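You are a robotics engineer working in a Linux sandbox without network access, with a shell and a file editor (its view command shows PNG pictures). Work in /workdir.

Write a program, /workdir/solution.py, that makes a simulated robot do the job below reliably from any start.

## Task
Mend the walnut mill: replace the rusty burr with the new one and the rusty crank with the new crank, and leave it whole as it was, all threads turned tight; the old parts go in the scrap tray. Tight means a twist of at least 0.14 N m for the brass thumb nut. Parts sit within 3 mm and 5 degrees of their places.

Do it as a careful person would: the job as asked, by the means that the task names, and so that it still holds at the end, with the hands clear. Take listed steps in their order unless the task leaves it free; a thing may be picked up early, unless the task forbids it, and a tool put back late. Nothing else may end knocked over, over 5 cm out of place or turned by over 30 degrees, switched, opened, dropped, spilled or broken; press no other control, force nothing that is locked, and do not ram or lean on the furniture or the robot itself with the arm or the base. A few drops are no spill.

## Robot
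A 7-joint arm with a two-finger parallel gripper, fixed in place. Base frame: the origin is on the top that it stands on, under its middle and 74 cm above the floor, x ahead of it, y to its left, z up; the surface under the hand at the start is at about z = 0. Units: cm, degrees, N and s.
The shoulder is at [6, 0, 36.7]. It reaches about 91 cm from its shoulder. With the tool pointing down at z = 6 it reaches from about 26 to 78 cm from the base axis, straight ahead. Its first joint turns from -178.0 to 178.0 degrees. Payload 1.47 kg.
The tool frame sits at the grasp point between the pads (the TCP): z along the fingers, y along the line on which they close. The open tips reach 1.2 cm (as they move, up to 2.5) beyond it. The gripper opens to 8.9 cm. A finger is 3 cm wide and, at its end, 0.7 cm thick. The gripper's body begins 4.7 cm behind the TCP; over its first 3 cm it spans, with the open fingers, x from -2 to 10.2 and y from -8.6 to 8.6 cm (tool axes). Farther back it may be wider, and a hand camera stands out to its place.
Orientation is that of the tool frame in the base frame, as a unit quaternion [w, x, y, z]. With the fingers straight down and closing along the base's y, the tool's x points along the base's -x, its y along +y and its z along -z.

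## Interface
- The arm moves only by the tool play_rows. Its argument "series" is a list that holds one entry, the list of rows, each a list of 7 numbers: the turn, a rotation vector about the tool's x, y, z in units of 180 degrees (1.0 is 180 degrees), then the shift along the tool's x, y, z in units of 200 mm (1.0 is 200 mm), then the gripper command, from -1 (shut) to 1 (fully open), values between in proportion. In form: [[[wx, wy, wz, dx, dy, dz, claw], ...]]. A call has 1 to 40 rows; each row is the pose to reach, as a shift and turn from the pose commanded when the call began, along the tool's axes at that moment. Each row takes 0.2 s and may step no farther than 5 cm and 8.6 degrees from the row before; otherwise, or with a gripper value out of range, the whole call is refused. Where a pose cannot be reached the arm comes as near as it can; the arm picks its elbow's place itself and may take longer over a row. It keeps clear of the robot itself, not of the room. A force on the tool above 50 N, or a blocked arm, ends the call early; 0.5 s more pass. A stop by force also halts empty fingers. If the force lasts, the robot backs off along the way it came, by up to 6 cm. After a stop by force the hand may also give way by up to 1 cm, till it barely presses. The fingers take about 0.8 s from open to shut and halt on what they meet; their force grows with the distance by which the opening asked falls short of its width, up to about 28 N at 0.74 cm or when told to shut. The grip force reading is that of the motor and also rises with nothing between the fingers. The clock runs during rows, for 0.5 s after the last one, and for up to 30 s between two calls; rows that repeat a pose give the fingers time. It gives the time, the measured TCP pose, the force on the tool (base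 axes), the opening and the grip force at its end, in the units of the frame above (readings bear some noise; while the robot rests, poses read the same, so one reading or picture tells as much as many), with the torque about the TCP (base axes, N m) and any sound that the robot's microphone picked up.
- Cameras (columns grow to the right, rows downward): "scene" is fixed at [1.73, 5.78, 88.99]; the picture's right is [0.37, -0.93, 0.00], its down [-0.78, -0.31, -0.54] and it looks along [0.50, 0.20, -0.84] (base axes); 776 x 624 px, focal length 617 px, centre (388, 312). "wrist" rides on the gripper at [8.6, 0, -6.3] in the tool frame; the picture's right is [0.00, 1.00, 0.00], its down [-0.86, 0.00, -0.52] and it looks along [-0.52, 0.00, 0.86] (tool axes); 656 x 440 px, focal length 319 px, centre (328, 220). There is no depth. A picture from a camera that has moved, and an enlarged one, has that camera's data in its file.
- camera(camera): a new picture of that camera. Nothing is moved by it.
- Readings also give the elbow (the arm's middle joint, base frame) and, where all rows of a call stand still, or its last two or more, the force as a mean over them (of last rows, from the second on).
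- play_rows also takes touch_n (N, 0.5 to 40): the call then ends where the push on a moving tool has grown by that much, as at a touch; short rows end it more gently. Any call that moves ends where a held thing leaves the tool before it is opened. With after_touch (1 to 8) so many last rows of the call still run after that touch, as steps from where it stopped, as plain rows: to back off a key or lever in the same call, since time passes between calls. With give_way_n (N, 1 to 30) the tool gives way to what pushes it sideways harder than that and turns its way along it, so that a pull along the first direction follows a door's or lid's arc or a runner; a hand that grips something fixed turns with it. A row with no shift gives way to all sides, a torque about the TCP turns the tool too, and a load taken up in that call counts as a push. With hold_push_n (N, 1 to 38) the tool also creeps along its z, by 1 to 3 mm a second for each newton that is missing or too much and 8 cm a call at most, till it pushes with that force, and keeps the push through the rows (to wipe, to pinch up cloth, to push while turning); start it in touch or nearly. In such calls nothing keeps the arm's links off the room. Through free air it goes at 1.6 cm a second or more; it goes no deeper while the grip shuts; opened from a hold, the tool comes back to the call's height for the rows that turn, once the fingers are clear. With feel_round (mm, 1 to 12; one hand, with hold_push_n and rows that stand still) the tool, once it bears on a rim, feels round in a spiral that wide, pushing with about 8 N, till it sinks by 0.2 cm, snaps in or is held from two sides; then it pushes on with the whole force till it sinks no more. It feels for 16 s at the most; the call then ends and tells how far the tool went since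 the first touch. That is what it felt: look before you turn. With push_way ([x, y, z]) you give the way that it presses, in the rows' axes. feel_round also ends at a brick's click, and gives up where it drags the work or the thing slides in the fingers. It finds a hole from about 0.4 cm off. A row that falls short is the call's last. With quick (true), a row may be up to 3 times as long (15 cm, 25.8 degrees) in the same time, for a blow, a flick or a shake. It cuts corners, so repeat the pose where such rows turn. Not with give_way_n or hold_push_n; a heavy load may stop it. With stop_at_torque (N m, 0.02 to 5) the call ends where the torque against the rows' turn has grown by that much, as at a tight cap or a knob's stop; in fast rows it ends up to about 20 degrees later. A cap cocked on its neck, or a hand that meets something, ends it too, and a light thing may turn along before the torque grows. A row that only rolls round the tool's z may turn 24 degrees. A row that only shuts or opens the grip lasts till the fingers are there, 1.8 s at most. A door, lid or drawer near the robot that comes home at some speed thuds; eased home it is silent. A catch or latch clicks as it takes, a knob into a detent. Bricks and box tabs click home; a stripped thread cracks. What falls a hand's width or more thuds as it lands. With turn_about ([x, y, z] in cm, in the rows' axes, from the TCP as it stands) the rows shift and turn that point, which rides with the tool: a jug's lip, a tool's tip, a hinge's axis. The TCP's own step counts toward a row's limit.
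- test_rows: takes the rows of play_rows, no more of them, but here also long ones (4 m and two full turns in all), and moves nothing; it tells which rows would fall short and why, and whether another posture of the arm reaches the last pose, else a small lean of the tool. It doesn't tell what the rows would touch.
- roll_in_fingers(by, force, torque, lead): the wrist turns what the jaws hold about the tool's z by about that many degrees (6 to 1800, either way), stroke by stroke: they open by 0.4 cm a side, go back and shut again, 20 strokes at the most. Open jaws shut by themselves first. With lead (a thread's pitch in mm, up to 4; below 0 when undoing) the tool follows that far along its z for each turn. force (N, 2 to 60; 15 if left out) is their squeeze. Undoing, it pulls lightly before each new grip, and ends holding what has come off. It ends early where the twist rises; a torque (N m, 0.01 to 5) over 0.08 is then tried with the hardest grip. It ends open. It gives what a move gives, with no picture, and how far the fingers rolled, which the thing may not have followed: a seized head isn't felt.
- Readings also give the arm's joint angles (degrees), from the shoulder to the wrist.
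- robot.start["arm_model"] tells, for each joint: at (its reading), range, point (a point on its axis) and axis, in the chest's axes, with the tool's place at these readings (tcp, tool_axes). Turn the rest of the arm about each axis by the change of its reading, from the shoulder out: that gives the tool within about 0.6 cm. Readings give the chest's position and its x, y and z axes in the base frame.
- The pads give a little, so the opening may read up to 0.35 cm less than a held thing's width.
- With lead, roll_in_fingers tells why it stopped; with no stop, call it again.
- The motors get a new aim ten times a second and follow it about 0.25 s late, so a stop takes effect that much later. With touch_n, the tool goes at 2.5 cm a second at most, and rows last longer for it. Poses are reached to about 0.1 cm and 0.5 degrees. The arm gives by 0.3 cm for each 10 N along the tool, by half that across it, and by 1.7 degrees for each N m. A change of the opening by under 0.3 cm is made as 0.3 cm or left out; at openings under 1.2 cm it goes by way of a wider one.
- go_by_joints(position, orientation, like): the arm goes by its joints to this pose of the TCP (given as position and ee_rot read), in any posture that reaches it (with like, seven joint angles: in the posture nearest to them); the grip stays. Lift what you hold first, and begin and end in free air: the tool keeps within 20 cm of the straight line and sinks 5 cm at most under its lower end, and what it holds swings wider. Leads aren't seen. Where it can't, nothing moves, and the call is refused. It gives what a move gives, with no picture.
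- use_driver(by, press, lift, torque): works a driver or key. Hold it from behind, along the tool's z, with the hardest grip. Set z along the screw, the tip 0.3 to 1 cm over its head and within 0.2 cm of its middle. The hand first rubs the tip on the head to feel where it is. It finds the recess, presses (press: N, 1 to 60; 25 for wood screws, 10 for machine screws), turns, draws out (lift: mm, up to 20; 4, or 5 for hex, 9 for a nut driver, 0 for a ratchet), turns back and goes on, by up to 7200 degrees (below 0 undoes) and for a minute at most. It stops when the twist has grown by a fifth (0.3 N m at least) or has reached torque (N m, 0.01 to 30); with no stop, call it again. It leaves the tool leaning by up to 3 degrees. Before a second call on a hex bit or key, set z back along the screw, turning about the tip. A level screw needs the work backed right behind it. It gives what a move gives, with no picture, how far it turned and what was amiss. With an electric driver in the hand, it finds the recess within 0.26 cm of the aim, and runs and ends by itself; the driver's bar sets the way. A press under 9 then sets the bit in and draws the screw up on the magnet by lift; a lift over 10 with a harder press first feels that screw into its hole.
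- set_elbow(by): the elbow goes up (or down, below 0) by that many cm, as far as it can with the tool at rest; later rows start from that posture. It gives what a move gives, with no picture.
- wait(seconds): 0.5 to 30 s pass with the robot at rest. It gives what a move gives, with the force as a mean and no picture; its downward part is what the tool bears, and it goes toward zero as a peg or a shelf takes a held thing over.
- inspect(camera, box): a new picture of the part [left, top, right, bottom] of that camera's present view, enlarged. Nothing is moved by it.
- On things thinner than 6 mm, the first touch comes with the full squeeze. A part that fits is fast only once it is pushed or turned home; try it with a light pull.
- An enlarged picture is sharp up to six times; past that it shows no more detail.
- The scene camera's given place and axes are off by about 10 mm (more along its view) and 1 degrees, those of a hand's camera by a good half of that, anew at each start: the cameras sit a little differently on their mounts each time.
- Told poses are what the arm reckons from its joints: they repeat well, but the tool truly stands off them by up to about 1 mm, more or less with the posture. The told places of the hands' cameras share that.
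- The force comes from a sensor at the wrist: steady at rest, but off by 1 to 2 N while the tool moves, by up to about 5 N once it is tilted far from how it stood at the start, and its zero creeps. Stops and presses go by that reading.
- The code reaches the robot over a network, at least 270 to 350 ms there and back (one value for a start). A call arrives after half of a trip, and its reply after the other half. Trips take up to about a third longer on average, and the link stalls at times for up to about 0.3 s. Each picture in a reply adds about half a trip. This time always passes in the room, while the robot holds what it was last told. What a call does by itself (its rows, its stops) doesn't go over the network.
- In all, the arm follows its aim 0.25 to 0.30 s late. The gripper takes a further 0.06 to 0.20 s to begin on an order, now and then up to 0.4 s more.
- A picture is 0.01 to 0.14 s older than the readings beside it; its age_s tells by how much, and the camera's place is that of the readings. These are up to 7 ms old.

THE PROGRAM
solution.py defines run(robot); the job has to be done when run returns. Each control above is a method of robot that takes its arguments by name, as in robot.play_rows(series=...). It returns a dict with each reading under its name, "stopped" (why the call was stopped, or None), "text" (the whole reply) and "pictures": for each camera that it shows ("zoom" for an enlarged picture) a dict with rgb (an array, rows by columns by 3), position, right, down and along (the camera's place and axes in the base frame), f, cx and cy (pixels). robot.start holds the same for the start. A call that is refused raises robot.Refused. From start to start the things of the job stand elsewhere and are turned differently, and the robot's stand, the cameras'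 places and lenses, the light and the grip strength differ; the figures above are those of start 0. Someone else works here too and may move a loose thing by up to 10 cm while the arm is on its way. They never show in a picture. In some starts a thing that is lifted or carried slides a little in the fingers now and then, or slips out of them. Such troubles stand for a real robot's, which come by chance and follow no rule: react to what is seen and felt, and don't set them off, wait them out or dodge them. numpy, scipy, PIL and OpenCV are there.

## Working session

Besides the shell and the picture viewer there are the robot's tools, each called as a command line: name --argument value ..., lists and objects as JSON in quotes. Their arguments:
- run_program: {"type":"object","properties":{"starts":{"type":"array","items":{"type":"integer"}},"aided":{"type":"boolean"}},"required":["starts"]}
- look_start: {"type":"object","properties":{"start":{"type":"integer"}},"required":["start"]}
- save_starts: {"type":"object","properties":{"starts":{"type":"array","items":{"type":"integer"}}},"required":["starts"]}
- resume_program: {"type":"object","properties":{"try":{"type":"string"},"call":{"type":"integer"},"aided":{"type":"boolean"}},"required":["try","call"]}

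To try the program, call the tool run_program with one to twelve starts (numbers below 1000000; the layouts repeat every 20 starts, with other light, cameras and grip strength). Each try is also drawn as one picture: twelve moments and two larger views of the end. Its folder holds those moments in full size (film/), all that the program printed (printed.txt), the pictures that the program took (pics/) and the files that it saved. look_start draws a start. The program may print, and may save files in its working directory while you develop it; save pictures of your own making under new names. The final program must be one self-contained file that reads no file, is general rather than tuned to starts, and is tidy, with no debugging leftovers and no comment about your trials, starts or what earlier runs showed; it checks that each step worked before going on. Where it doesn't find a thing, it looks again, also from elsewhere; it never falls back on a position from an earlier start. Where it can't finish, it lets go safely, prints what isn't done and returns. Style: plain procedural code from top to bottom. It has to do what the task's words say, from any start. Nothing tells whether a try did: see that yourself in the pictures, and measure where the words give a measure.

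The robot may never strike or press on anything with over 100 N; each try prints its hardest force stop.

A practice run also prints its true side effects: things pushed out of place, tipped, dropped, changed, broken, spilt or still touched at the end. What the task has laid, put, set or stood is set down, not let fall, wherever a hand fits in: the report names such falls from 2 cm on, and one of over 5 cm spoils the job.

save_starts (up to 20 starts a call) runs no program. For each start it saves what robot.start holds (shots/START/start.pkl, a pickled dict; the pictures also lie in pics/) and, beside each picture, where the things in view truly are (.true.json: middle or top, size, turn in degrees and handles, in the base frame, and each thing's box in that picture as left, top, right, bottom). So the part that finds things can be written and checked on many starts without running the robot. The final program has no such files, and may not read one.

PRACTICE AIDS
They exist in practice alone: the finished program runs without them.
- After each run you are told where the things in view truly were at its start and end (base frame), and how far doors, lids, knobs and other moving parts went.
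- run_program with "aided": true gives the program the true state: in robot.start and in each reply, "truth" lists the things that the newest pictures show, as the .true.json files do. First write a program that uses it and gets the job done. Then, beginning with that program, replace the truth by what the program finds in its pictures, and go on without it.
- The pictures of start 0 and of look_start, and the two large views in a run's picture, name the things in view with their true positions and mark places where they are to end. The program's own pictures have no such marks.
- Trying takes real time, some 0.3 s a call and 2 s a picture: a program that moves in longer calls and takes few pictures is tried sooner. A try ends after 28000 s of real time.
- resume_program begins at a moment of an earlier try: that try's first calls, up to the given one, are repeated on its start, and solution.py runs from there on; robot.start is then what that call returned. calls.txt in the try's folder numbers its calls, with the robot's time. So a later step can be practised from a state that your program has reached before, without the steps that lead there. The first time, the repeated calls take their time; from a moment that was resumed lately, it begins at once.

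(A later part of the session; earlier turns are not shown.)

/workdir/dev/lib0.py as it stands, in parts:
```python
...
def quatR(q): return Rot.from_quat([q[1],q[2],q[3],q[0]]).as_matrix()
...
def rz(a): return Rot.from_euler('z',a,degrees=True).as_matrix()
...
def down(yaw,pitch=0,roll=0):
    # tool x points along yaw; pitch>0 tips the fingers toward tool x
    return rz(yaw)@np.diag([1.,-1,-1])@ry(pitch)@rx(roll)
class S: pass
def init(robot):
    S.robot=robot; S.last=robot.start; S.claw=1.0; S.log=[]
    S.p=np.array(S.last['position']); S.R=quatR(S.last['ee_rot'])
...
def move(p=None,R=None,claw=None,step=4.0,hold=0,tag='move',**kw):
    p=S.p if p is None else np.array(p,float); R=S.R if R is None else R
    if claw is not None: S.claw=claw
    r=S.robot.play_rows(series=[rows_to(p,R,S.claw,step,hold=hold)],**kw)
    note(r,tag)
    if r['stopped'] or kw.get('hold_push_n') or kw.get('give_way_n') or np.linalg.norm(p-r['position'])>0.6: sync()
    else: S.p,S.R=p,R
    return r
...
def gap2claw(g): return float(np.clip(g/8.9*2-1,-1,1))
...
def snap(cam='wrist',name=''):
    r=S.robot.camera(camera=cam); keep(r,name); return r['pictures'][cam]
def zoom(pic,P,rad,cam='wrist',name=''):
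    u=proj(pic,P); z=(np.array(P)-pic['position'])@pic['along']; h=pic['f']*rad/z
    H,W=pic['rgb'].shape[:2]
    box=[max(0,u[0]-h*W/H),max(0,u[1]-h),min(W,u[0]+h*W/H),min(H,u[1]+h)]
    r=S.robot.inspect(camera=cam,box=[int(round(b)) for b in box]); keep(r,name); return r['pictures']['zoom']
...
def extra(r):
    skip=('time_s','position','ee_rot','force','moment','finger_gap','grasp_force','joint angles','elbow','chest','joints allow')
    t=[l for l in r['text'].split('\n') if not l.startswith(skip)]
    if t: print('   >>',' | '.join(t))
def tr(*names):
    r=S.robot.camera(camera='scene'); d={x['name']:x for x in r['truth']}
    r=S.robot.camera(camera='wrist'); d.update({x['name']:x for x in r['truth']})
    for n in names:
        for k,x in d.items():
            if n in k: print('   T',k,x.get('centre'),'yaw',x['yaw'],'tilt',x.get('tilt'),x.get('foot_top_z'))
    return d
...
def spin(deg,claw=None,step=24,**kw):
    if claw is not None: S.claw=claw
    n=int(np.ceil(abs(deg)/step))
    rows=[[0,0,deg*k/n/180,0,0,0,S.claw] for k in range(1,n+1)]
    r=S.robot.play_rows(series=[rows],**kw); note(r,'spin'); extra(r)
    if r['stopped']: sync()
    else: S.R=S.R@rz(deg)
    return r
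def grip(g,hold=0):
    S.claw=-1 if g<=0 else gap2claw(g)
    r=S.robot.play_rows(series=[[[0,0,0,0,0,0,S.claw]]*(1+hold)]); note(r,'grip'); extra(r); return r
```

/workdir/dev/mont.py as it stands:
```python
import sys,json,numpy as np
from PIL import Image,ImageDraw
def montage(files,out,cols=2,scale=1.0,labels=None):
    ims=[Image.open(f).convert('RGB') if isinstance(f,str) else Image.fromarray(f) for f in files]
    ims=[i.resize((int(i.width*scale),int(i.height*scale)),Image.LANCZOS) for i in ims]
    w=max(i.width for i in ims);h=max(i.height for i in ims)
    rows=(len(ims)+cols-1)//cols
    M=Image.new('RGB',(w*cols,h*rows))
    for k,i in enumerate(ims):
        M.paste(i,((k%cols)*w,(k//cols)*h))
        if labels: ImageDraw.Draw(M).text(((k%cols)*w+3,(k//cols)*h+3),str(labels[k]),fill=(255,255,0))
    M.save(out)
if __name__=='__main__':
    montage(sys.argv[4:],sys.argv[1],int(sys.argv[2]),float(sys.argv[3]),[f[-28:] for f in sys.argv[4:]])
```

resume_program --try "009_start15" --call 133 --aided true

```text
start 15: the program ran to its end; ended at 410 s after 45 calls; force stops 0; side effects: wm nut is still touched; picture: runs/010_start15/film.png
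truly, at the start (base frame, cm): new burr middle [45.2, 10.0, 4.4], turned 116.0 degrees; enamel hopper middle [43.8, 26.9, 9.8], turned -135.0 degrees; new crank middle [32.6, 18.7, 2.3], turned -41.0 degrees; brass thumb nut middle [43.8, 26.9, 15.3], turned -135.0 degrees; rusty burr middle [43.8, 26.9, 9.9], turned -135.0 degrees; rusty crank middle [40.9, 24.0, 15.5], turned -135.0 degrees; scrap top [61.5, 47.4, 0.4], turned -135.0 degrees
truly, at the end (base frame, cm): new burr middle [43.8, 26.9, 9.9], turned 135.0 degrees; enamel hopper middle [43.8, 26.9, 9.8], turned -135.0 degrees; new crank middle [32.2, 24.6, 1.6], turned -50.0 degrees; brass thumb nut middle [43.8, 26.9, 16.1], turned 50.0 degrees; rusty burr middle [60.2, 45.9, 4.8], turned -135.0 degrees; rusty crank middle [58.5, 42.5, 2.7], turned 135.0 degrees; scrap top [61.5, 47.4, 0.4], turned -135.0 degrees; leaflet middle [71.6, 12.1, 13.3], turned -127.0 degrees; scrap tray middle [61.5, 47.4, 1.4], turned -135.0 degrees
>> stopped in row 1: the force on the tool changed by as much as was asked; the commanded pose now lies on the row's line, as far along as the tool got
   T new burr [43.9, 26.9, 9.9] yaw 135.0 tilt 0 [5.5, 14.2]
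   T new crank [41.0, 24.0, 15.5] yaw -135.0 tilt 0 [13.3, 17.8]
grip t 383.3 p [43.82, 26.91, 15.93] yaw 45.0 F [0.6, 0.2, 0.0] M [-0.04, 0.08, 0.03] gap 4.15 0.0 q [29, 14, 6, 130, -3, 36, -7] 
   >> mean force: [0.56, 0.14, 0.08]
   T new burr [43.8, 26.9, 9.9] yaw 135.0 tilt 0 [5.5, 14.2]
   T new crank [32.2, 24.6, 1.6] yaw -50.0 tilt 78 [-0.7, 3.9]
move t 385.7 p [43.76, 26.84, 19.96] yaw 45.0 F [0.5, 0.2, 0.1] M [-0.05, 0.07, 0.03] gap 4.15 0.0 q [29, 9, 7, 128, -2, 42, -8] 
move t 389.1 p [43.78, 26.88, 23.97] yaw 44.9 F [0.3, 0.5, -0.2] M [-0.08, 0.03, 0.03] gap 4.15 0.0 q [28, 5, 7, 126, -1, 49, -8] 
move t 391.0 p [30.0, 37.98, 24.0] yaw 45.0 F [0.1, 0.1, -0.2] M [-0.02, 0.0, 0.01] gap 4.15 0.1 q [40, 3, 18, 129, -2, 48, 14] 
move t 392.9 p [30.01, 38.06, 7.04] yaw 44.9 F [0.4, 0.3, -0.3] M [-0.04, 0.06, 0.04] gap 4.15 0.0 q [44, 27, 12, 132, -15, 22, 24] 
move t 396.6 p [29.95, 38.02, 3.04] yaw 45.0 F [0.0, -0.2, -0.1] M [0.01, 0.0, 0.03] gap 4.15 0.1 q [46, 34, 9, 130, -18, 17, 26] 
grip t 398.6 p [29.94, 38.0, 3.05] yaw 45.0 F [0.1, -0.3, 0.0] M [0.01, 0.01, 0.02] gap 2.88 27.6 q [46, 34, 9, 130, -18, 17, 26] 
   >> mean force: [0.07, -0.26, -0.02]
move t 400.6 p [29.98, 37.99, 22.0] yaw 45.0 F [0.6, 0.0, -0.7] M [-0.01, 0.09, 0.0] gap 2.88 28.2 q [38, 5, 20, 130, -3, 45, 15] 
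move t 404.3 p [43.84, 26.89, 22.05] yaw 154.8 F [0.2, 0.3, -0.6] M [-0.08, 0.03, 0.02] gap 2.88 27.9 q [20, 8, 16, 127, -3, 46, -117] 
move t 405.4 p [43.84, 26.92, 19.07] yaw 154.6 F [0.5, 0.2, -0.7] M [-0.04, 0.06, 0.02] gap 2.88 28.3 q [20, 11, 16, 128, -4, 41, -116] 
   T brass thumb nut [43.8, 26.9, 16.9] yaw 50.0 tilt 0 [15.9, 17.8]
move t 408.1 p [43.82, 26.86, 18.16] yaw 154.6 F [0.0, 0.0, 0.3] M [-0.02, -0.01, 0.03] gap 2.88 27.7 q [20, 12, 16, 129, -5, 40, -116] stopped in row 1: the force on the tool changed by as much as was asked; the commanded pose now lies on the row's line, as far along as the tool got
   >> stopped in row 1: the force on the tool changed by as much as was asked; the commanded pose now lies on the row's line, as far along as the tool got
   T brass thumb nut [43.8, 26.9, 16.1] yaw 50.0 tilt 0 [15.1, 17.0]
   T new burr [43.8, 26.9, 9.9] yaw 135.0 tilt 0 [5.5, 14.2]
   T new crank [32.2, 24.6, 1.6] yaw -50.0 tilt 78 [-0.7, 3.9]
```

```bash
cd /workdir; head -14 runs/010*/printed.txt | cut -c1-110; cd runs/010*/pics; python3 /workdir/dev/mont.py /workdir/dev/m0.png 3 0.7 $(ls *zoom.png)
```

```text
move t 357.2 p [43.74, 26.85, 23.99] yaw 45.0 F [0.3, -0.2, -0.4] M [0.01, 0.03, 0.03] gap 4.15 0.1 q [29, 5, 
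move t 360.5 p [29.52, 21.42, 24.0] yaw 138.9 F [-0.2, 0.1, 0.2] M [-0.02, -0.04, 0.03] gap 4.15 0.2 q [39, -2
move t 362.4 p [29.55, 21.35, 7.0] yaw 138.8 F [0.4, -0.2, -0.1] M [0.01, 0.05, 0.03] gap 4.15 0.1 q [38, 12, 
move t 366.2 p [29.58, 21.35, 2.63] yaw 138.8 F [-0.1, 0.0, 0.1] M [0.0, -0.03, 0.03] gap 4.15 0.0 q [41, 23, 
grip t 368.3 p [29.57, 21.34, 2.64] yaw 138.8 F [-0.1, 0.0, 0.0] M [0.0, -0.01, 0.02] gap 2.81 28.1 q [41, 23,
   >> mean force: [-0.02, 0.03, 0.13]
   T new crank [32.6, 18.7, 2.3] yaw -41.0 tilt 0 [0.0, 4.5]
move t 371.5 p [29.49, 21.39, 21.99] yaw 138.8 F [0.4, 0.0, -1.2] M [0.02, 0.08, 0.03] gap 2.81 28.1 q [39, -2
move t 376.0 p [43.76, 26.93, 21.98] yaw 45.0 F [0.2, -0.1, -1.2] M [0.04, -0.02, 0.03] gap 2.81 27.3 q [29, 7
move t 377.1 p [43.81, 26.92, 18.6] yaw 45.0 F [0.5, -0.2, -0.8] M [0.05, 0.03, 0.03] gap 2.81 27.7 q [29, 11,
   T new crank [40.9, 24.1, 18.2] yaw -135.0 tilt 0 [15.9, 20.5]
move t 380.6 p [43.83, 26.9, 15.93] yaw 45.0 F [0.4, -0.1, 0.4] M [-0.04, 0.02, 0.03] gap 2.81 27.4 q [29, 14,
   >> stopped in row 1: the force on the tool changed by as much as was asked; the commanded pose now lies on 
   T new burr [43.9, 26.9, 9.9] yaw 135.0 tilt 0 [5.5, 14.2]
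```

View /workdir/dev/m0.png

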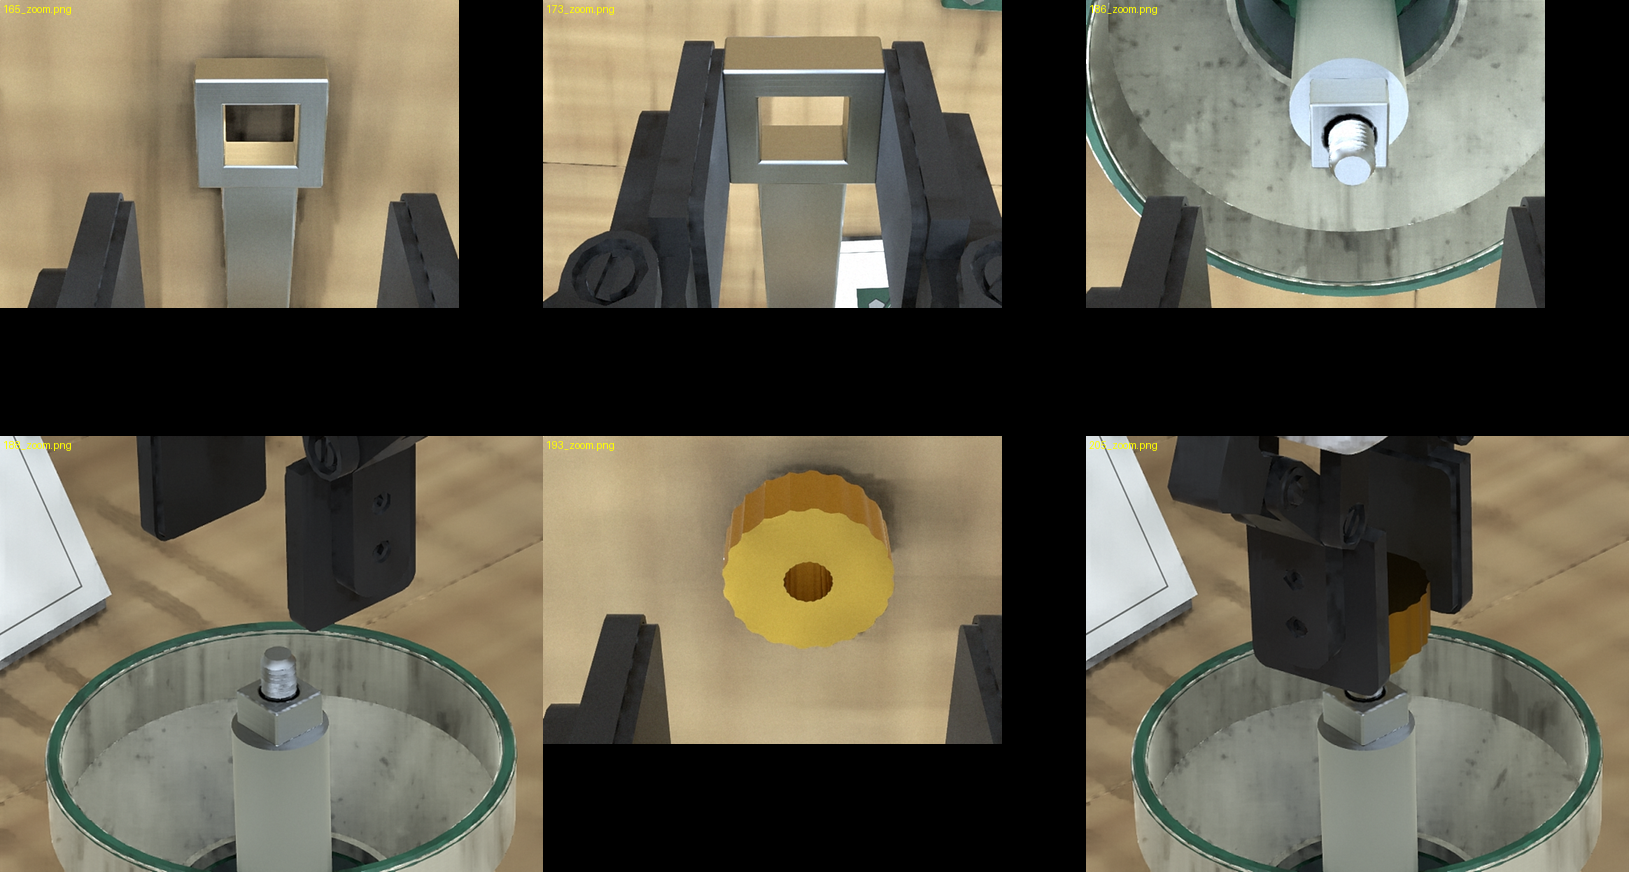

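```bash
cd /workdir; grep -nE ' (377|380|381|383)\.' runs/010*/calls.txt; cat > dev/e1.py <<'E'
def run(robot):
    init(robot); S.claw=-1
    m=np.array([43.80,26.88,0]); Z=np.array([0,0,1.])
    extra(move(S.p-0.4*Z,hold=3))
    tr('new crank')
    pic=snap('scene'); zoom(pic,m+14*Z+[-2,-2,0],5,'scene')
    extra(move(S.p+0.7*Z,hold=3))
    tr('new crank')
    extra(move(S.p-0.4*Z,hold=3))
    for a in (4,8):
        R=down(45,a)
        piv=m+13.2*Z+rz(-135)@[1.1,0,0]
        p0=np.array([43.83,26.9,15.88])
        extra(move(piv+R@down(45).T@(p0-piv),R,hold=3))
        tr('new crank')
    pic=snap('scene'); zoom(pic,m+14*Z+[-2,-2,0],5,'scene')
    grip(3.3)
    tr('new crank')
    pic=snap('scene'); zoom(pic,m+14*Z+[-2,-2,0],5,'scene')
E
sed -i 's/R=down(45,a)/R=down(45,a)/' dev/e1.py; cat dev/lib0.py dev/e1.py > solution.py; python3 -c "
exec(open('dev/lib0.py').read())
print(down(45,8), down(45,8)@down(45).T@(rz(-135)@[8,0,0]))"
```

```text
148:148 377.1 s play_rows
149:149 377.4 s camera
151:151 380.6 s play_rows
152:152 380.9 s camera
153:153 381.5 s camera
154:154 383.3 s play_rows
155:155 383.6 s camera
[[ 0.7    0.707  0.098]
 [ 0.7   -0.707  0.098]
 [ 0.139  0.    -0.99 ]] [-5.602 -5.602 -1.113]
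```

resume_program --try "010_start15" --call 151 --aided true

```text
start 15: the program ran to its end; ended at 400 s after 22 calls; force stops 0; side effects: none; picture: runs/011_start15/film.png
truly, at the start (base frame, cm): new burr middle [45.2, 10.0, 4.4], turned 116.0 degrees; enamel hopper middle [43.8, 26.9, 9.8], turned -135.0 degrees; new crank middle [32.6, 18.7, 2.3], turned -41.0 degrees; brass thumb nut middle [43.8, 26.9, 15.3], turned -135.0 degrees; rusty burr middle [43.8, 26.9, 9.9], turned -135.0 degrees; rusty crank middle [40.9, 24.0, 15.5], turned -135.0 degrees; scrap top [61.5, 47.4, 0.4], turned -135.0 degrees
truly, at the end (base frame, cm): new burr middle [43.8, 26.9, 9.9], turned 135.0 degrees; enamel hopper middle [43.8, 26.9, 9.8], turned -135.0 degrees; new crank middle [27.9, 27.0, 1.3], turned -78.0 degrees; brass thumb nut middle [30.0, 38.0, 1.0], turned -60.0 degrees; rusty burr middle [60.2, 45.9, 4.8], turned -135.0 degrees; rusty crank middle [58.5, 42.5, 2.7], turned 135.0 degrees; scrap top [61.5, 47.4, 0.4], turned -135.0 degrees; scrap tray middle [61.5, 47.4, 1.4], turned -135.0 degrees; leaflet middle [71.6, 12.1, 13.3], turned -127.0 degrees
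move t 382.3 p [43.9, 26.95, 15.93] yaw 45.0 F [-1.5, -1.1, 7.8] M [-0.15, 0.14, 0.01] gap 2.81 28.0 q [29, 15, 6, 129, -3, 36, -7] 
   >> mean force: [-1.5, -1.27, 7.76]
   T new crank [41.1, 24.1, 15.5] yaw -135.0 tilt 0 [13.3, 17.8]
move t 386.1 p [43.8, 26.86, 16.2] yaw 45.0 F [0.6, 0.1, -0.9] M [-0.01, 0.05, 0.03] gap 2.81 27.6 q [29, 14, 6, 130, -3, 36, -7] 
   >> mean force: [0.63, 0.13, -0.84]
   T new crank [41.0, 24.0, 15.8] yaw -135.0 tilt 0 [13.5, 18.1]
move t 389.0 p [43.82, 26.86, 15.93] yaw 45.0 F [0.5, 0.2, 1.0] M [-0.04, 0.05, 0.01] gap 2.81 27.8 q [29, 14, 6, 130, -3, 36, -7] 
   >> mean force: [0.41, 0.03, 0.73]
move t 390.7 p [43.66, 26.75, 16.0] yaw 45.0 F [0.1, -0.3, -0.1] M [0.0, 0.04, 0.02] gap 2.81 27.8 q [28, 12, 7, 134, -1, 30, -9] 
   >> mean force: [0.36, 0.05, 0.23]
   T new crank [40.9, 23.9, 15.3] yaw -135.0 tilt 4 [12.7, 18.0]
move t 393.6 p [43.55, 26.62, 16.05] yaw 45.0 F [1.1, 0.7, -0.4] M [-0.02, 0.04, 0.03] gap 2.81 28.0 q [27, 11, 8, 138, 0, 24, -11] 
   >> mean force: [1.17, 0.68, 0.08]
   T new crank [40.8, 23.8, 15.1] yaw -135.0 tilt 8 [12.1, 18.1]
grip t 397.7 p [43.56, 26.63, 16.04] yaw 45.0 F [0.6, 0.2, -0.3] M [-0.04, 0.08, 0.03] gap 3.29 0.1 q [27, 11, 8, 138, 0, 24, -11] 
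   >> mean force: [0.63, 0.29, -0.33]
   T new crank [27.9, 27.0, 1.3] yaw -78.0 tilt 90 [-0.2, 2.9]
```

```bash
cd /workdir; cd runs/011*/pics; python3 /workdir/dev/mont.py /workdir/dev/m0.png 3 0.7 $(ls *zoom.png)
```

```text
(no output)
```

View /workdir/dev/m0.png

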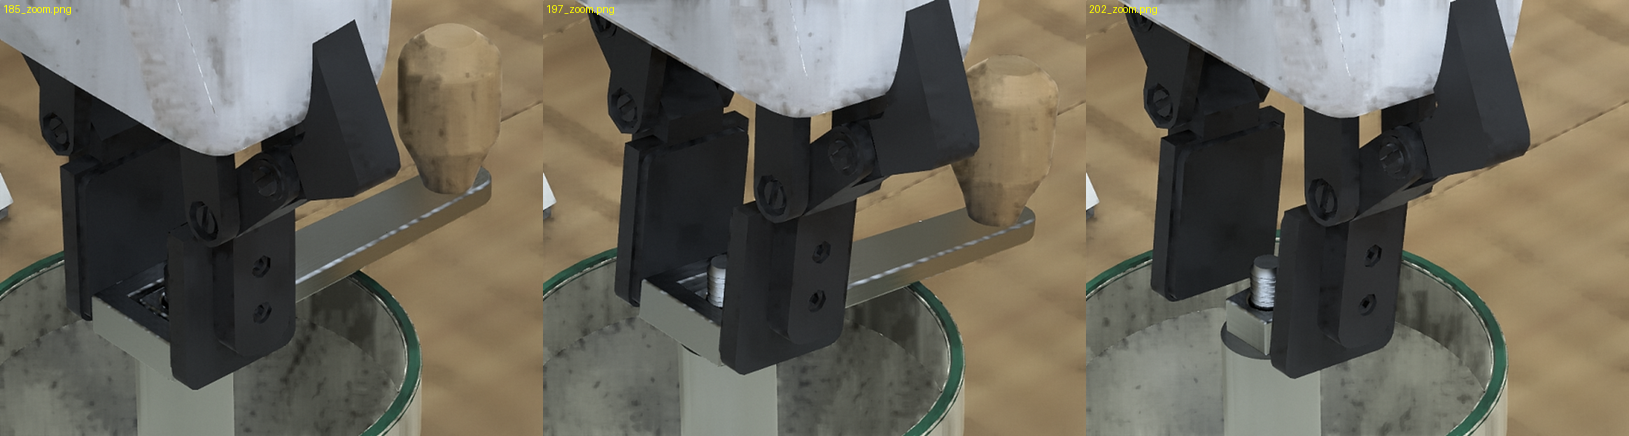

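```bash
cd /workdir; cat >> dev/lib0.py <<'E'
def feel(n=4):
    F=[];M=[]
    for i in range(n):
        r=S.robot.wait(seconds=0.5); F.append(r['mean force']); M.append(r['moment'])
    print('   feel F',np.mean(F,0),'M',np.mean(M,0),np.std(M,0)/n**.5)
E
cat > dev/e1.py <<'E'
def run(robot):
    init(robot); S.claw=-1
    m=np.array([43.80,26.88,0]); Z=np.array([0,0,1.])
    for a in (5,9,10,11):
        R=down(45,a)
        piv=m+13.3*Z+rz(-135)@[1.1,0,0]
        p0=np.array([43.83,26.9,15.88])
        extra(move(piv+R@down(45).T@(p0-piv),R,hold=3))
        tr('new crank')
    pic=snap('scene'); zoom(pic,m+14*Z+[-2,-2,0],5,'scene')
    grip(3.3)
    tr('new crank')
    pic=snap('scene'); zoom(pic,m+14*Z+[-2,-2,0],5,'scene')
    robot.wait(seconds=5)
    tr('new crank')
E
cat dev/lib0.py dev/e1.py > solution.py
```

```text
(no output)
```

resume_program --try "010_start15" --call 151 --aided true

```text
start 15: the program ran to its end; ended at 404 s after 22 calls; force stops 0; side effects: none; picture: runs/012_start15/film.png
truly, at the start (base frame, cm): new burr middle [45.2, 10.0, 4.4], turned 116.0 degrees; enamel hopper middle [43.8, 26.9, 9.8], turned -135.0 degrees; new crank middle [32.6, 18.7, 2.3], turned -41.0 degrees; brass thumb nut middle [43.8, 26.9, 15.3], turned -135.0 degrees; rusty burr middle [43.8, 26.9, 9.9], turned -135.0 degrees; rusty crank middle [40.9, 24.0, 15.5], turned -135.0 degrees; scrap top [61.5, 47.4, 0.4], turned -135.0 degrees
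truly, at the end (base frame, cm): new burr middle [43.9, 26.9, 9.9], turned 135.0 degrees; enamel hopper middle [43.9, 26.9, 9.8], turned -135.0 degrees; new crank middle [40.8, 23.8, 15.1], turned -135.0 degrees; brass thumb nut middle [30.0, 38.0, 1.0], turned -60.0 degrees; rusty burr middle [60.2, 45.9, 4.8], turned -135.0 degrees; rusty crank middle [58.5, 42.5, 2.7], turned 135.0 degrees; scrap top [61.5, 47.4, 0.4], turned -135.0 degrees; scrap tray middle [61.5, 47.4, 1.4], turned -135.0 degrees; leaflet middle [71.6, 12.1, 13.3], turned -127.0 degrees
move t 382.3 p [43.68, 26.75, 16.01] yaw 45.0 F [0.3, 0.4, -0.8] M [-0.04, 0.02, 0.02] gap 2.81 27.6 q [28, 12, 7, 134, -1, 29, -9] 
   >> mean force: [0.55, 0.36, -0.71]
   T new crank [40.9, 23.9, 15.3] yaw -135.0 tilt 5 [12.6, 18.0]
move t 385.0 p [43.56, 26.62, 16.06] yaw 45.0 F [0.8, 0.3, 0.1] M [0.02, 0.07, 0.05] gap 2.81 27.8 q [27, 10, 8, 138, 1, 22, -12] 
   >> mean force: [0.76, 0.25, 0.23]
   T new crank [40.8, 23.8, 15.1] yaw -135.0 tilt 9 [12.0, 18.2]
move t 387.9 p [43.55, 26.6, 16.11] yaw 45.0 F [0.0, -0.3, 1.6] M [-0.09, 0.13, 0.03] gap 2.81 27.8 q [27, 10, 8, 139, 2, 22, -12] 
   >> mean force: [-0.03, -0.24, 1.4]
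   T new crank [40.8, 23.8, 15.1] yaw -135.0 tilt 10 [11.9, 18.2]
move t 390.9 p [43.45, 26.56, 16.19] yaw 45.1 F [0.8, 0.2, 2.0] M [-0.1, 0.12, 0.03] gap 2.81 27.8 q [27, 10, 8, 140, 2, 20, -12] 
   >> mean force: [0.91, 0.03, 1.85]
   T new crank [40.7, 23.8, 15.1] yaw -135.0 tilt 11 [11.8, 18.3]
grip t 394.4 p [43.46, 26.53, 16.05] yaw 45.1 F [0.4, 0.1, -0.1] M [-0.04, 0.05, 0.04] gap 3.29 0.1 q [26, 10, 8, 141, 2, 19, -12] 
   >> mean force: [0.59, 0.19, 0.66]
   T new crank [40.8, 23.8, 15.1] yaw -135.0 tilt 11 [11.8, 18.4]
   T new crank [40.8, 23.8, 15.1] yaw -135.0 tilt 11 [11.8, 18.4]
```

```bash
cd /workdir; cd runs/012*/pics; python3 /workdir/dev/mont.py /workdir/dev/m0.png 3 0.7 $(ls *zoom.png)
```

```text
(no output)
```

View /workdir/dev/m0.png

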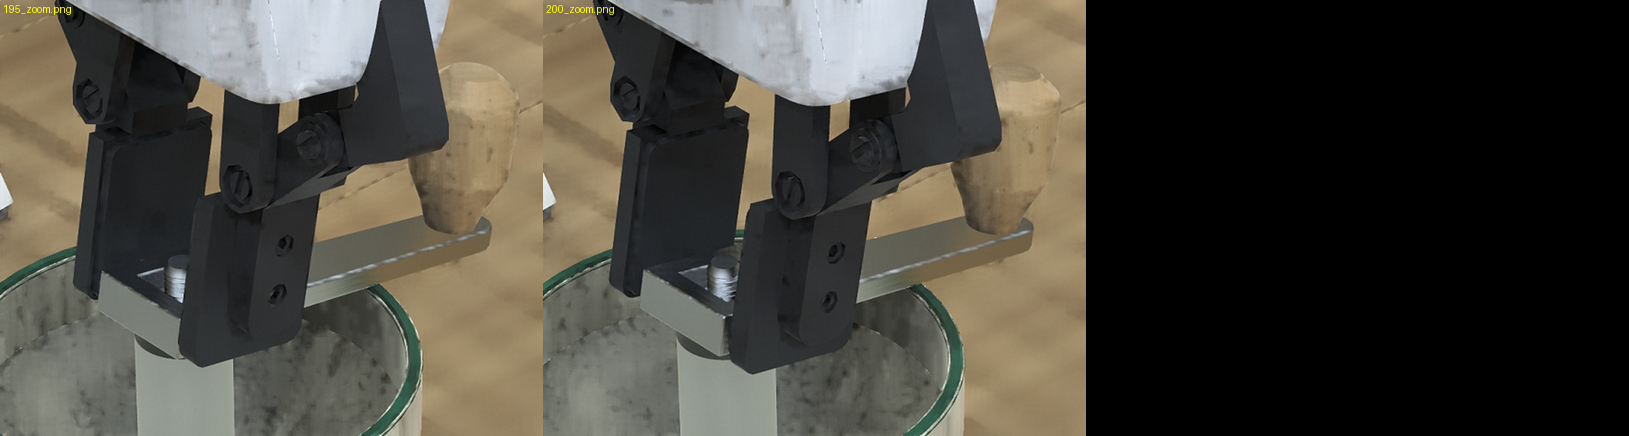

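```bash
cd /workdir; tail -3 runs/012*/calls.txt; cat > dev/e1.py <<'E'
def run(robot):
    r=robot.wait(seconds=0.5); robot.start=r
    init(robot); S.claw=gap2claw(3.3)
    m=np.array([43.80,26.88,0]); Z=np.array([0,0,1.])
    grip(4.4)
    move(S.p-8*S.R[:,2])
    n=np.array([30,38,0.])
    move(n+24*Z,down(45))
    move(n+7*Z)
    move(n+3.0*Z,touch_n=4)
    grip(0)
    move(n+22*Z)
    move(m+22*Z,down(35+120))
    move(m+19*Z)
    tr('nut','new')
    extra(move(m+17*Z,touch_n=3))
    for k in range(10):
        extra(move(S.p-0.1*Z,hold=2))
        r=spin(240,stop_at_torque=0.06)
        tr('nut','new')
        if r['stopped']: break
        grip(3.8)
        spin(-240)
        grip(0)
E
cat dev/lib0.py dev/e1.py > solution.py
```

```text
171 402.7 s wait
172 403.1 s camera
173 403.6 s camera
```

resume_program --try "012_start15" --call 171 --aided true

```text
start 15: the program ran to its end; ended at 430 s after 17 calls; force stops 0; side effects: wm nut is still touched; picture: runs/013_start15/film.png
truly, at the start (base frame, cm): new burr middle [45.2, 10.0, 4.4], turned 116.0 degrees; enamel hopper middle [43.8, 26.9, 9.8], turned -135.0 degrees; new crank middle [32.6, 18.7, 2.3], turned -41.0 degrees; brass thumb nut middle [43.8, 26.9, 15.3], turned -135.0 degrees; rusty burr middle [43.8, 26.9, 9.9], turned -135.0 degrees; rusty crank middle [40.9, 24.0, 15.5], turned -135.0 degrees; scrap top [61.5, 47.4, 0.4], turned -135.0 degrees
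truly, at the end (base frame, cm): new burr middle [43.9, 26.9, 9.9], turned 135.0 degrees; enamel hopper middle [43.9, 26.9, 9.8], turned -135.0 degrees; new crank middle [40.8, 23.8, 15.1], turned -135.0 degrees; brass thumb nut middle [43.8, 26.9, 16.0], turned -50.0 degrees; rusty burr middle [60.2, 45.9, 4.8], turned -135.0 degrees; rusty crank middle [58.5, 42.5, 2.7], turned 135.0 degrees; scrap top [61.5, 47.4, 0.4], turned -135.0 degrees; leaflet middle [71.6, 12.1, 13.3], turned -127.0 degrees; scrap tray middle [61.5, 47.4, 1.4], turned -135.0 degrees
1, 2, 19, -12] 
   >> mean force: [0.4, 0.23, -0.21]
move t 407.0 p [42.42, 25.43, 23.97] yaw 45.1 F [0.4, 0.1, -0.4] M [-0.02, 0.05, 0.03] gap 4.37 0.0 q [26, -4, 9, 141, 5, 32, -15] 
move t 408.9 p [30.09, 38.1, 24.03] yaw 45.0 F [0.3, 0.1, -0.4] M [-0.05, 0.03, 0.03] gap 4.37 0.0 q [36, 3, 22, 128, -2, 49, 14] 
move t 410.8 p [30.07, 38.03, 7.02] yaw 45.0 F [-0.3, 0.1, 0.1] M [-0.03, -0.03, 0.03] gap 4.37 0.1 q [41, 27, 15, 132, -17, 23, 25] 
move t 413.3 p [30.03, 38.03, 3.03] yaw 45.0 F [0.3, 0.0, 0.0] M [-0.02, 0.04, 0.03] gap 4.37 0.1 q [44, 34, 11, 130, -20, 18, 28] 
grip t 414.8 p [30.01, 38.01, 3.04] yaw 45.0 F [0.3, -0.2, 0.0] M [-0.01, 0.03, 0.02] gap 2.88 28.0 q [44, 34, 11, 130, -20, 18, 28] 
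   >> mean force: [0.27, -0.07, 0.04]
move t 416.9 p [30.06, 38.1, 22.08] yaw 45.0 F [0.5, 0.3, -0.5] M [-0.06, 0.06, 0.03] gap 2.88 28.0 q [35, 6, 23, 130, -3, 46, 15] 
move t 420.5 p [43.89, 26.9, 21.98] yaw 154.6 F [0.4, 0.1, -0.8] M [-0.04, 0.05, 0.03] gap 2.88 28.6 q [16, 8, 20, 127, -4, 46, -116] 
move t 421.6 p [43.84, 26.92, 19.04] yaw 154.6 F [0.5, -0.1, -0.8] M [-0.01, 0.06, 0.02] gap 2.88 27.7 q [16, 11, 19, 128, -6, 41, -115] 
   T brass thumb nut [43.9, 26.8, 16.6] yaw 50.0 tilt 0 [15.6, 17.5]
   T new burr [43.9, 26.9, 9.9] yaw 135.0 tilt 0 [5.5, 14.2]
   T new crank [40.8, 23.8, 15.1] yaw -135.0 tilt 11 [11.8, 18.4]
move t 424.2 p [43.78, 26.89, 18.51] yaw 154.6 F [0.1, -0.1, 0.7] M [-0.01, 0.04, 0.03] gap 2.88 28.3 q [16, 12, 19, 129, -6, 41, -115] stopped in row 1: the force on the tool changed by as much as was asked; the commanded pose now lies on the row's line, as far along as the tool got
   >> stopped in row 1: the force on the tool changed by as much as was asked; the commanded pose now lies on the row's line, as far along as the tool got
move t 425.7 p [43.78, 26.89, 18.51] yaw 154.6 F [-0.7, -0.7, 2.8] M [-0.04, 0.05, 0.03] gap 2.88 27.9 q [16, 12, 19, 129, -6, 41, -115] 
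   >> mean force: [-0.67, -0.75, 2.64]
spin t 428.2 p [43.88, 26.9, 18.49] yaw 54.8 F [0.9, 0.4, 0.5] M [0.0, 0.01, 0.04] gap 2.88 27.8 q [26, 12, 9, 128, -3, 40, -18] stopped in row 6: the torque grew by the amount asked; the commanded pose is now the measured one
   >> stopped in row 6: the torque grew by the amount asked; the commanded pose is now the measured one
   T brass thumb nut [43.8, 26.9, 16.0] yaw -50.0 tilt 0 [15.1, 17.0]
   T new burr [43.9, 26.9, 9.9] yaw 135.0 tilt 0 [5.5, 14.2]
   T new crank [40.8, 23.8, 15.1] yaw -135.0 tilt 11 [11.8, 18.4]
```

```bash
cd /workdir; grep -E '^spin.*gap 2|   T' runs/013*/printed.txt | cut -c1-105
```

```text
   T brass thumb nut [43.9, 26.8, 16.6] yaw 50.0 tilt 0 [15.6, 17.5]
   T new burr [43.9, 26.9, 9.9] yaw 135.0 tilt 0 [5.5, 14.2]
   T new crank [40.8, 23.8, 15.1] yaw -135.0 tilt 11 [11.8, 18.4]
spin t 428.2 p [43.88, 26.9, 18.49] yaw 54.8 F [0.9, 0.4, 0.5] M [0.0, 0.01, 0.04] gap 2.88 27.8 q [26, 1
   T brass thumb nut [43.8, 26.9, 16.0] yaw -50.0 tilt 0 [15.1, 17.0]
   T new burr [43.9, 26.9, 9.9] yaw 135.0 tilt 0 [5.5, 14.2]
   T new crank [40.8, 23.8, 15.1] yaw -135.0 tilt 11 [11.8, 18.4]
```

```bash
cd /workdir; tail -4 runs/013*/calls.txt; cat > dev/e1.py <<'E'
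def run(robot):
    init(robot); S.claw=-1
    m=np.array([43.80,26.88,0]); Z=np.array([0,0,1.])
    spin(140)
    for k in range(11):
        tr('nut','new')
        grip(3.8)
        spin(-240)
        grip(0)
        move(S.p-0.1*Z,tag='  dn')
        r=spin(240,stop_at_torque=0.16)
        if r['stopped']: break
    feel()
    tr('nut','new')
    for k in range(4):
        spin(3); feel(2); tr('nut','new')
    grip(3.8); feel(2)
    tr('nut','new')
E
cat dev/lib0.py dev/e1.py > solution.py
```

```text
185 425.7 s play_rows
186 428.2 s play_rows
187 428.6 s camera
188 429.2 s camera
```

resume_program --try "013_start15" --call 186 --aided true

```text
start 15: the program ran to its end; ended at 563 s after 95 calls; force stops 0; side effects: none; picture: runs/014_start15/film.png
truly, at the start (base frame, cm): new burr middle [45.2, 10.0, 4.4], turned 116.0 degrees; enamel hopper middle [43.8, 26.9, 9.8], turned -135.0 degrees; new crank middle [32.6, 18.7, 2.3], turned -41.0 degrees; brass thumb nut middle [43.8, 26.9, 15.3], turned -135.0 degrees; rusty burr middle [43.8, 26.9, 9.9], turned -135.0 degrees; rusty crank middle [40.9, 24.0, 15.5], turned -135.0 degrees; scrap top [61.5, 47.4, 0.4], turned -135.0 degrees
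truly, at the end (base frame, cm): new burr middle [43.9, 26.9, 9.9], turned 133.0 degrees; enamel hopper middle [43.9, 26.9, 9.8], turned -135.0 degrees; new crank middle [40.6, 24.4, 15.5], turned -143.0 degrees; brass thumb nut middle [43.8, 26.9, 15.3], turned 48.0 degrees; rusty burr middle [60.2, 45.9, 4.8], turned -135.0 degrees; rusty crank middle [58.5, 42.5, 2.7], turned 135.0 degrees; scrap top [61.5, 47.4, 0.4], turned -135.0 degrees; scrap tray middle [61.5, 47.4, 1.4], turned -135.0 degrees; leaflet middle [71.6, 12.1, 13.3], turned -127.0 degrees
 commanded pose is now the measured one
   >> stopped in row 2: the torque grew by the amount asked; the commanded pose is now the measured one
   feel F [-2.242  0.395 -0.2  ] M [-0.013  0.048 -0.11 ] [0.008 0.002 0.   ]
   T brass thumb nut [43.8, 26.9, 15.3] yaw 58.0 tilt 0 [14.4, 16.3]
   T new burr [43.9, 26.9, 9.9] yaw 133.0 tilt 0 [5.5, 14.2]
   T new crank [40.7, 24.3, 15.5] yaw -141.0 tilt 2 [13.0, 17.9]
spin t 538.3 p [43.82, 26.87, 17.32] yaw 161.4 F [-3.5, -0.8, 0.6] M [-0.01, -0.03, 0.23] gap 2.88 27.6 q [15, 14, 21, 129, -8, 39, -120] 
   feel F [-3.67 -0.83  0.64] M [ 0.01  -0.015  0.22 ] [0.014 0.011 0.   ]
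   T brass thumb nut [43.8, 26.9, 15.3] yaw 56.0 tilt 0 [14.4, 16.3]
   T new burr [43.9, 26.9, 9.9] yaw 133.0 tilt 0 [5.5, 14.2]
   T new crank [40.7, 24.4, 15.5] yaw -142.0 tilt 2 [13.0, 17.9]
spin t 543.3 p [43.81, 26.87, 17.32] yaw 158.4 F [-3.4, -0.4, 0.9] M [-0.01, 0.1, 0.26] gap 2.88 27.8 q [15, 14, 21, 129, -8, 39, -118] 
   feel F [-3.535 -0.54   0.77 ] M [0.06  0.025 0.21 ] [0.014 0.011 0.007]
   T brass thumb nut [43.8, 26.9, 15.3] yaw 53.0 tilt 0 [14.4, 16.3]
   T new burr [43.9, 26.9, 9.9] yaw 133.0 tilt 0 [5.5, 14.2]
   T new crank [40.6, 24.4, 15.5] yaw -143.0 tilt 2 [13.0, 17.9]
spin t 548.3 p [43.82, 26.86, 17.32] yaw 155.4 F [-3.9, -0.5, 0.8] M [0.05, -0.04, 0.26] gap 2.88 28.0 q [15, 14, 20, 129, -7, 39, -115] 
   feel F [-3.84  -0.315  0.735] M [ 0.02  -0.03   0.245] [0.    0.007 0.004]
   T brass thumb nut [43.8, 26.9, 15.3] yaw 50.0 tilt 0 [14.4, 16.3]
   T new burr [43.9, 26.9, 9.9] yaw 133.0 tilt 0 [5.5, 14.2]
   T new crank [40.6, 24.4, 15.5] yaw -143.0 tilt 2 [13.0, 17.9]
spin t 553.2 p [43.82, 26.86, 17.32] yaw 152.3 F [-4.0, 0.1, 1.3] M [-0.02, -0.05, 0.25] gap 2.88 27.7 q [16, 14, 20, 129, -7, 39, -112] 
   feel F [-3.92  -0.08   1.165] M [ 0.03 -0.03  0.23] [0.021 0.007 0.   ]
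   T brass thumb nut [43.8, 26.9, 15.3] yaw 47.0 tilt 0 [14.4, 16.3]
   T new burr [43.9, 26.9, 9.9] yaw 133.0 tilt 0 [5.5, 14.2]
   T new crank [40.6, 24.4, 15.5] yaw -143.0 tilt 2 [13.1, 17.9]
grip t 558.4 p [43.84, 26.85, 17.37] yaw 151.9 F [-0.1, 0.1, 0.0] M [-0.04, -0.03, 0.02] gap 3.84 0.2 q [16, 14, 20, 129, -8, 39, -111] 
   >> mean force: [-1.19, 0.09, 0.32]
   feel F [-0.135  0.2    0.08 ] M [-0.04  -0.03   0.015] [0.007 0.014 0.004]
   T brass thumb nut [43.8, 26.9, 15.3] yaw 48.0 tilt 0 [14.4, 16.3]
   T new burr [43.9, 26.9, 9.9] yaw 133.0 tilt 0 [5.5, 14.2]
   T new crank [40.6, 24.4, 15.5] yaw -143.0 tilt 2 [13.0, 17.9]
```

```bash
cd /workdir; grep -E '^spin.*gap 2|   T' runs/014*/printed.txt | cut -c1-95 | head -44
```

```text
spin t 430.4 p [43.89, 26.78, 18.05] yaw -66.6 F [0.3, -2.3, -1.6] M [-0.01, -0.04, 0.02] gap 2
   T brass thumb nut [43.8, 26.9, 16.0] yaw -172.0 tilt 0 [15.0, 16.9]
   T new burr [43.9, 26.9, 9.9] yaw 135.0 tilt 0 [5.5, 14.2]
   T new crank [40.8, 23.8, 15.1] yaw -135.0 tilt 11 [11.8, 18.4]
spin t 441.4 p [43.85, 26.85, 18.06] yaw -66.1 F [-1.7, -3.4, 2.4] M [-0.05, 0.01, 0.06] gap 2.
   T brass thumb nut [43.8, 26.9, 15.9] yaw -51.0 tilt 0 [15.0, 16.9]
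   T new burr [43.9, 26.9, 9.9] yaw 135.0 tilt 0 [5.5, 14.2]
   T new crank [40.8, 23.8, 15.1] yaw -135.0 tilt 11 [11.8, 18.4]
spin t 453.3 p [43.86, 26.85, 17.92] yaw -66.4 F [0.0, -3.2, 0.7] M [-0.03, 0.02, 0.04] gap 2.8
   T brass thumb nut [43.8, 26.9, 15.8] yaw 69.0 tilt 0 [14.9, 16.8]
   T new burr [43.9, 26.9, 9.9] yaw 135.0 tilt 0 [5.5, 14.2]
   T new crank [40.8, 23.8, 15.1] yaw -135.0 tilt 11 [11.8, 18.4]
spin t 464.7 p [43.82, 26.87, 17.83] yaw -66.3 F [-0.6, -3.5, 0.7] M [0.01, -0.07, 0.05] gap 2.
   T brass thumb nut [43.8, 26.9, 15.7] yaw -171.0 tilt 0 [14.8, 16.7]
   T new burr [43.9, 26.9, 9.9] yaw 135.0 tilt 0 [5.5, 14.2]
   T new crank [40.8, 23.7, 15.1] yaw -135.0 tilt 11 [11.8, 18.3]
spin t 476.1 p [43.84, 26.87, 17.72] yaw -66.4 F [-0.3, -2.8, 0.6] M [0.02, -0.06, 0.04] gap 2.
   T brass thumb nut [43.8, 26.9, 15.7] yaw -51.0 tilt 0 [14.7, 16.6]
   T new burr [43.9, 26.9, 9.9] yaw 135.0 tilt 0 [5.5, 14.2]
   T new crank [40.9, 23.8, 15.1] yaw -135.0 tilt 10 [11.9, 18.2]
spin t 486.9 p [43.8, 26.9, 17.6] yaw -66.6 F [-2.3, -1.1, 1.1] M [0.01, -0.04, 0.05] gap 2.88 
   T brass thumb nut [43.8, 26.9, 15.6] yaw 68.0 tilt 0 [14.6, 16.5]
   T new burr [43.9, 26.9, 9.9] yaw 135.0 tilt 0 [5.5, 14.2]
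   T new crank [40.8, 23.9, 15.1] yaw -136.0 tilt 9 [12.0, 18.1]
spin t 498.6 p [43.84, 26.84, 17.48] yaw -66.3 F [0.1, -3.5, 0.9] M [0.03, -0.01, 0.05] gap 2.8
   T brass thumb nut [43.8, 26.9, 15.5] yaw -172.0 tilt 0 [14.5, 16.4]
   T new burr [43.9, 26.9, 9.9] yaw 134.0 tilt 0 [5.5, 14.2]
   T new crank [40.7, 24.1, 15.2] yaw -140.0 tilt 6 [12.3, 18.1]
spin t 509.9 p [43.81, 26.86, 17.39] yaw -66.2 F [0.8, -0.6, 0.4] M [-0.02, -0.08, 0.06] gap 2.
   T brass thumb nut [43.8, 26.9, 15.4] yaw -51.0 tilt 0 [14.5, 16.4]
   T new burr [43.9, 26.9, 9.9] yaw 134.0 tilt 0 [5.5, 14.2]
   T new crank [40.7, 24.2, 15.3] yaw -141.0 tilt 4 [12.7, 18.0]
spin t 521.2 p [43.82, 26.85, 17.33] yaw -66.2 F [-0.8, -3.1, 1.0] M [-0.05, -0.09, 0.12] gap 2
   T brass thumb nut [43.8, 26.9, 15.3] yaw 69.0 tilt 0 [14.4, 16.3]
   T new burr [43.9, 26.9, 9.9] yaw 133.0 tilt 0 [5.5, 14.2]
   T new crank [40.6, 24.4, 15.5] yaw -144.0 tilt 2 [13.0, 17.9]
spin t 530.6 p [43.81, 26.87, 17.32] yaw 163.4 F [-1.1, -0.9, 0.0] M [-0.04, 0.03, -0.14] gap 2
   T brass thumb nut [43.8, 26.9, 15.3] yaw 58.0 tilt 0 [14.4, 16.3]
   T new burr [43.9, 26.9, 9.9] yaw 133.0 tilt 0 [5.5, 14.2]
   T new crank [40.7, 24.3, 15.5] yaw -141.0 tilt 2 [13.0, 17.9]
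spin t 538.3 p [43.82, 26.87, 17.32] yaw 161.4 F [-3.5, -0.8, 0.6] M [-0.01, -0.03, 0.23] gap 2
   T brass thumb nut [43.8, 26.9, 15.3] yaw 56.0 tilt 0 [14.4, 16.3]
   T new burr [43.9, 26.9, 9.9] yaw 133.0 tilt 0 [5.5, 14.2]
   T new crank [40.7, 24.4, 15.5] yaw -142.0 tilt 2 [13.0, 17.9]
```

```bash
cd /workdir; tail -4 runs/014*/calls.txt; cat >> dev/lib0.py <<'E'
import io,contextlib
def quiet(f,*a,**k):
    with contextlib.redirect_stdout(io.StringIO()): return f(*a,**k)
def brief(tag=''):
    r=S.robot.wait(seconds=0.5); S.last=r
    c=S.robot.camera(camera='scene'); d={x['name']:x for x in c['truth']}
    R=quatR(r['ee_rot'])
    print(tag,'yaw %.1f'%np.degrees(np.arctan2(R[1,0],R[0,0])),'Mz',r['moment'][2],'F',r['mean force'],'|',*['%s %s/%s z%s;'%(k,x['yaw'],x['tilt'],x['centre'][2]) for k,x in d.items() if 'centre' in x and x['centre'][2]>9 and k not in('leaflet','enamel hopper')],[l for l in r['text'].split('\n') if 'sound' in l or 'heard' in l])
E
cat > dev/e1.py <<'E'
def run(robot):
    init(robot); S.claw=-1
    quiet(grip,0)
    for k in range(14):
        r=quiet(spin,6); brief(k); 
        t=[l for l in r['text'].split('\n')][12:]
        if 'crack' in r['text']: print(r['text']); break
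E
cat dev/lib0.py dev/e1.py > solution.py
```

```text
278 559.9 s wait
279 561.3 s wait
280 561.7 s camera
281 562.2 s camera
```

resume_program --try "014_start15" --call 279 --aided true

```text
start 15: the program ran to its end; ended at 609 s after 43 calls; force stops 0; side effects: wm nut is still touched; picture: runs/015_start15/film.png
truly, at the start (base frame, cm): new burr middle [45.2, 10.0, 4.4], turned 116.0 degrees; enamel hopper middle [43.8, 26.9, 9.8], turned -135.0 degrees; new crank middle [32.6, 18.7, 2.3], turned -41.0 degrees; brass thumb nut middle [43.8, 26.9, 15.3], turned -135.0 degrees; rusty burr middle [43.8, 26.9, 9.9], turned -135.0 degrees; rusty crank middle [40.9, 24.0, 15.5], turned -135.0 degrees; scrap top [61.5, 47.4, 0.4], turned -135.0 degrees
truly, at the end (base frame, cm): new burr middle [43.9, 26.9, 9.9], turned 133.0 degrees; enamel hopper middle [43.9, 26.9, 9.8], turned -135.0 degrees; new crank middle [40.6, 24.4, 15.5], turned -143.0 degrees; brass thumb nut middle [43.8, 26.9, 15.3], turned 47.0 degrees; rusty burr middle [60.2, 45.9, 4.8], turned -135.0 degrees; rusty crank middle [58.5, 42.5, 2.7], turned 135.0 degrees; scrap top [61.5, 47.4, 0.4], turned -135.0 degrees; scrap tray middle [61.5, 47.4, 1.4], turned -135.0 degrees; leaflet middle [71.6, 12.1, 13.3], turned -127.0 degrees
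0 yaw 146.5 Mz 0.35 F [-2.89, -1.02, 0.78] | new burr 133.0/0 z9.9; new crank -143.0/2 z15.5; brass thumb nut 47.0/0 z15.3; []
1 yaw 140.4 Mz 0.26 F [-0.16, -0.67, 0.22] | new burr 133.0/0 z9.9; new crank -143.0/2 z15.5; brass thumb nut 47.0/0 z15.3; []
2 yaw 134.4 Mz 0.21 F [0.02, -0.47, -0.17] | new burr 133.0/0 z9.9; new crank -143.0/2 z15.5; brass thumb nut 47.0/0 z15.3; []
3 yaw 128.2 Mz 0.08 F [-0.34, 0.14, 0.13] | new burr 133.0/0 z9.9; new crank -143.0/2 z15.5; brass thumb nut 47.0/0 z15.3; []
4 yaw 122.1 Mz 0.26 F [0.59, -1.45, -0.02] | new burr 133.0/0 z9.9; new crank -143.0/2 z15.5; brass thumb nut 47.0/0 z15.3; []
5 yaw 116.7 Mz 0.34 F [-1.99, 3.64, 0.18] | new burr 133.0/0 z9.9; new crank -143.0/2 z15.5; brass thumb nut 47.0/0 z15.3; []
6 yaw 110.2 Mz 0.27 F [-1.07, 0.71, 0.12] | new burr 133.0/0 z9.9; new crank -143.0/2 z15.5; brass thumb nut 47.0/0 z15.3; []
7 yaw 104.2 Mz 0.18 F [-0.87, 0.44, 0.08] | new burr 133.0/0 z9.9; new crank -143.0/2 z15.5; brass thumb nut 47.0/0 z15.3; []
8 yaw 97.9 Mz 0.09 F [-0.79, -2.24, 0.74] | new burr 133.0/0 z9.9; new crank -143.0/2 z15.5; brass thumb nut 48.0/0 z15.3; []
9 yaw 92.3 Mz 0.3 F [0.31, 2.66, -0.07] | new burr 133.0/0 z9.9; new crank -143.0/2 z15.5; brass thumb nut 47.0/0 z15.3; []
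10 yaw 86.5 Mz 0.32 F [-3.14, -2.33, 1.83] | new burr 133.0/0 z9.9; new crank -143.0/2 z15.5; brass thumb nut 47.0/0 z15.3; []
11 yaw 80.6 Mz 0.29 F [-2.98, -0.77, 0.85] | new burr 133.0/0 z9.9; new crank -143.0/2 z15.5; brass thumb nut 47.0/0 z15.3; []
12 yaw 74.1 Mz 0.17 F [-1.01, 0.53, -0.12] | new burr 133.0/0 z9.9; new crank -143.0/2 z15.5; brass thumb nut 47.0/0 z15.3; []
13 yaw 68.1 Mz 0.09 F [-0.36, 0.25, 0.07] | new burr 133.0/0 z9.9; new crank -143.0/2 z15.5; brass thumb nut 47.0/0 z15.3; []
```

```bash
cd /workdir; cat > dev/e1.py <<'E'
def run(robot):
    init(robot); S.claw=-1
    brief()
    for k in range(5):
        r=quiet(spin,2); brief(k)
    quiet(grip,3.8); quiet(grip,0); brief()
    for k in range(14):
        r=quiet(spin,-3 if k<8 else -8); brief(k)
E
cat dev/lib0.py dev/e1.py > solution.py
```

```text
(no output)
```

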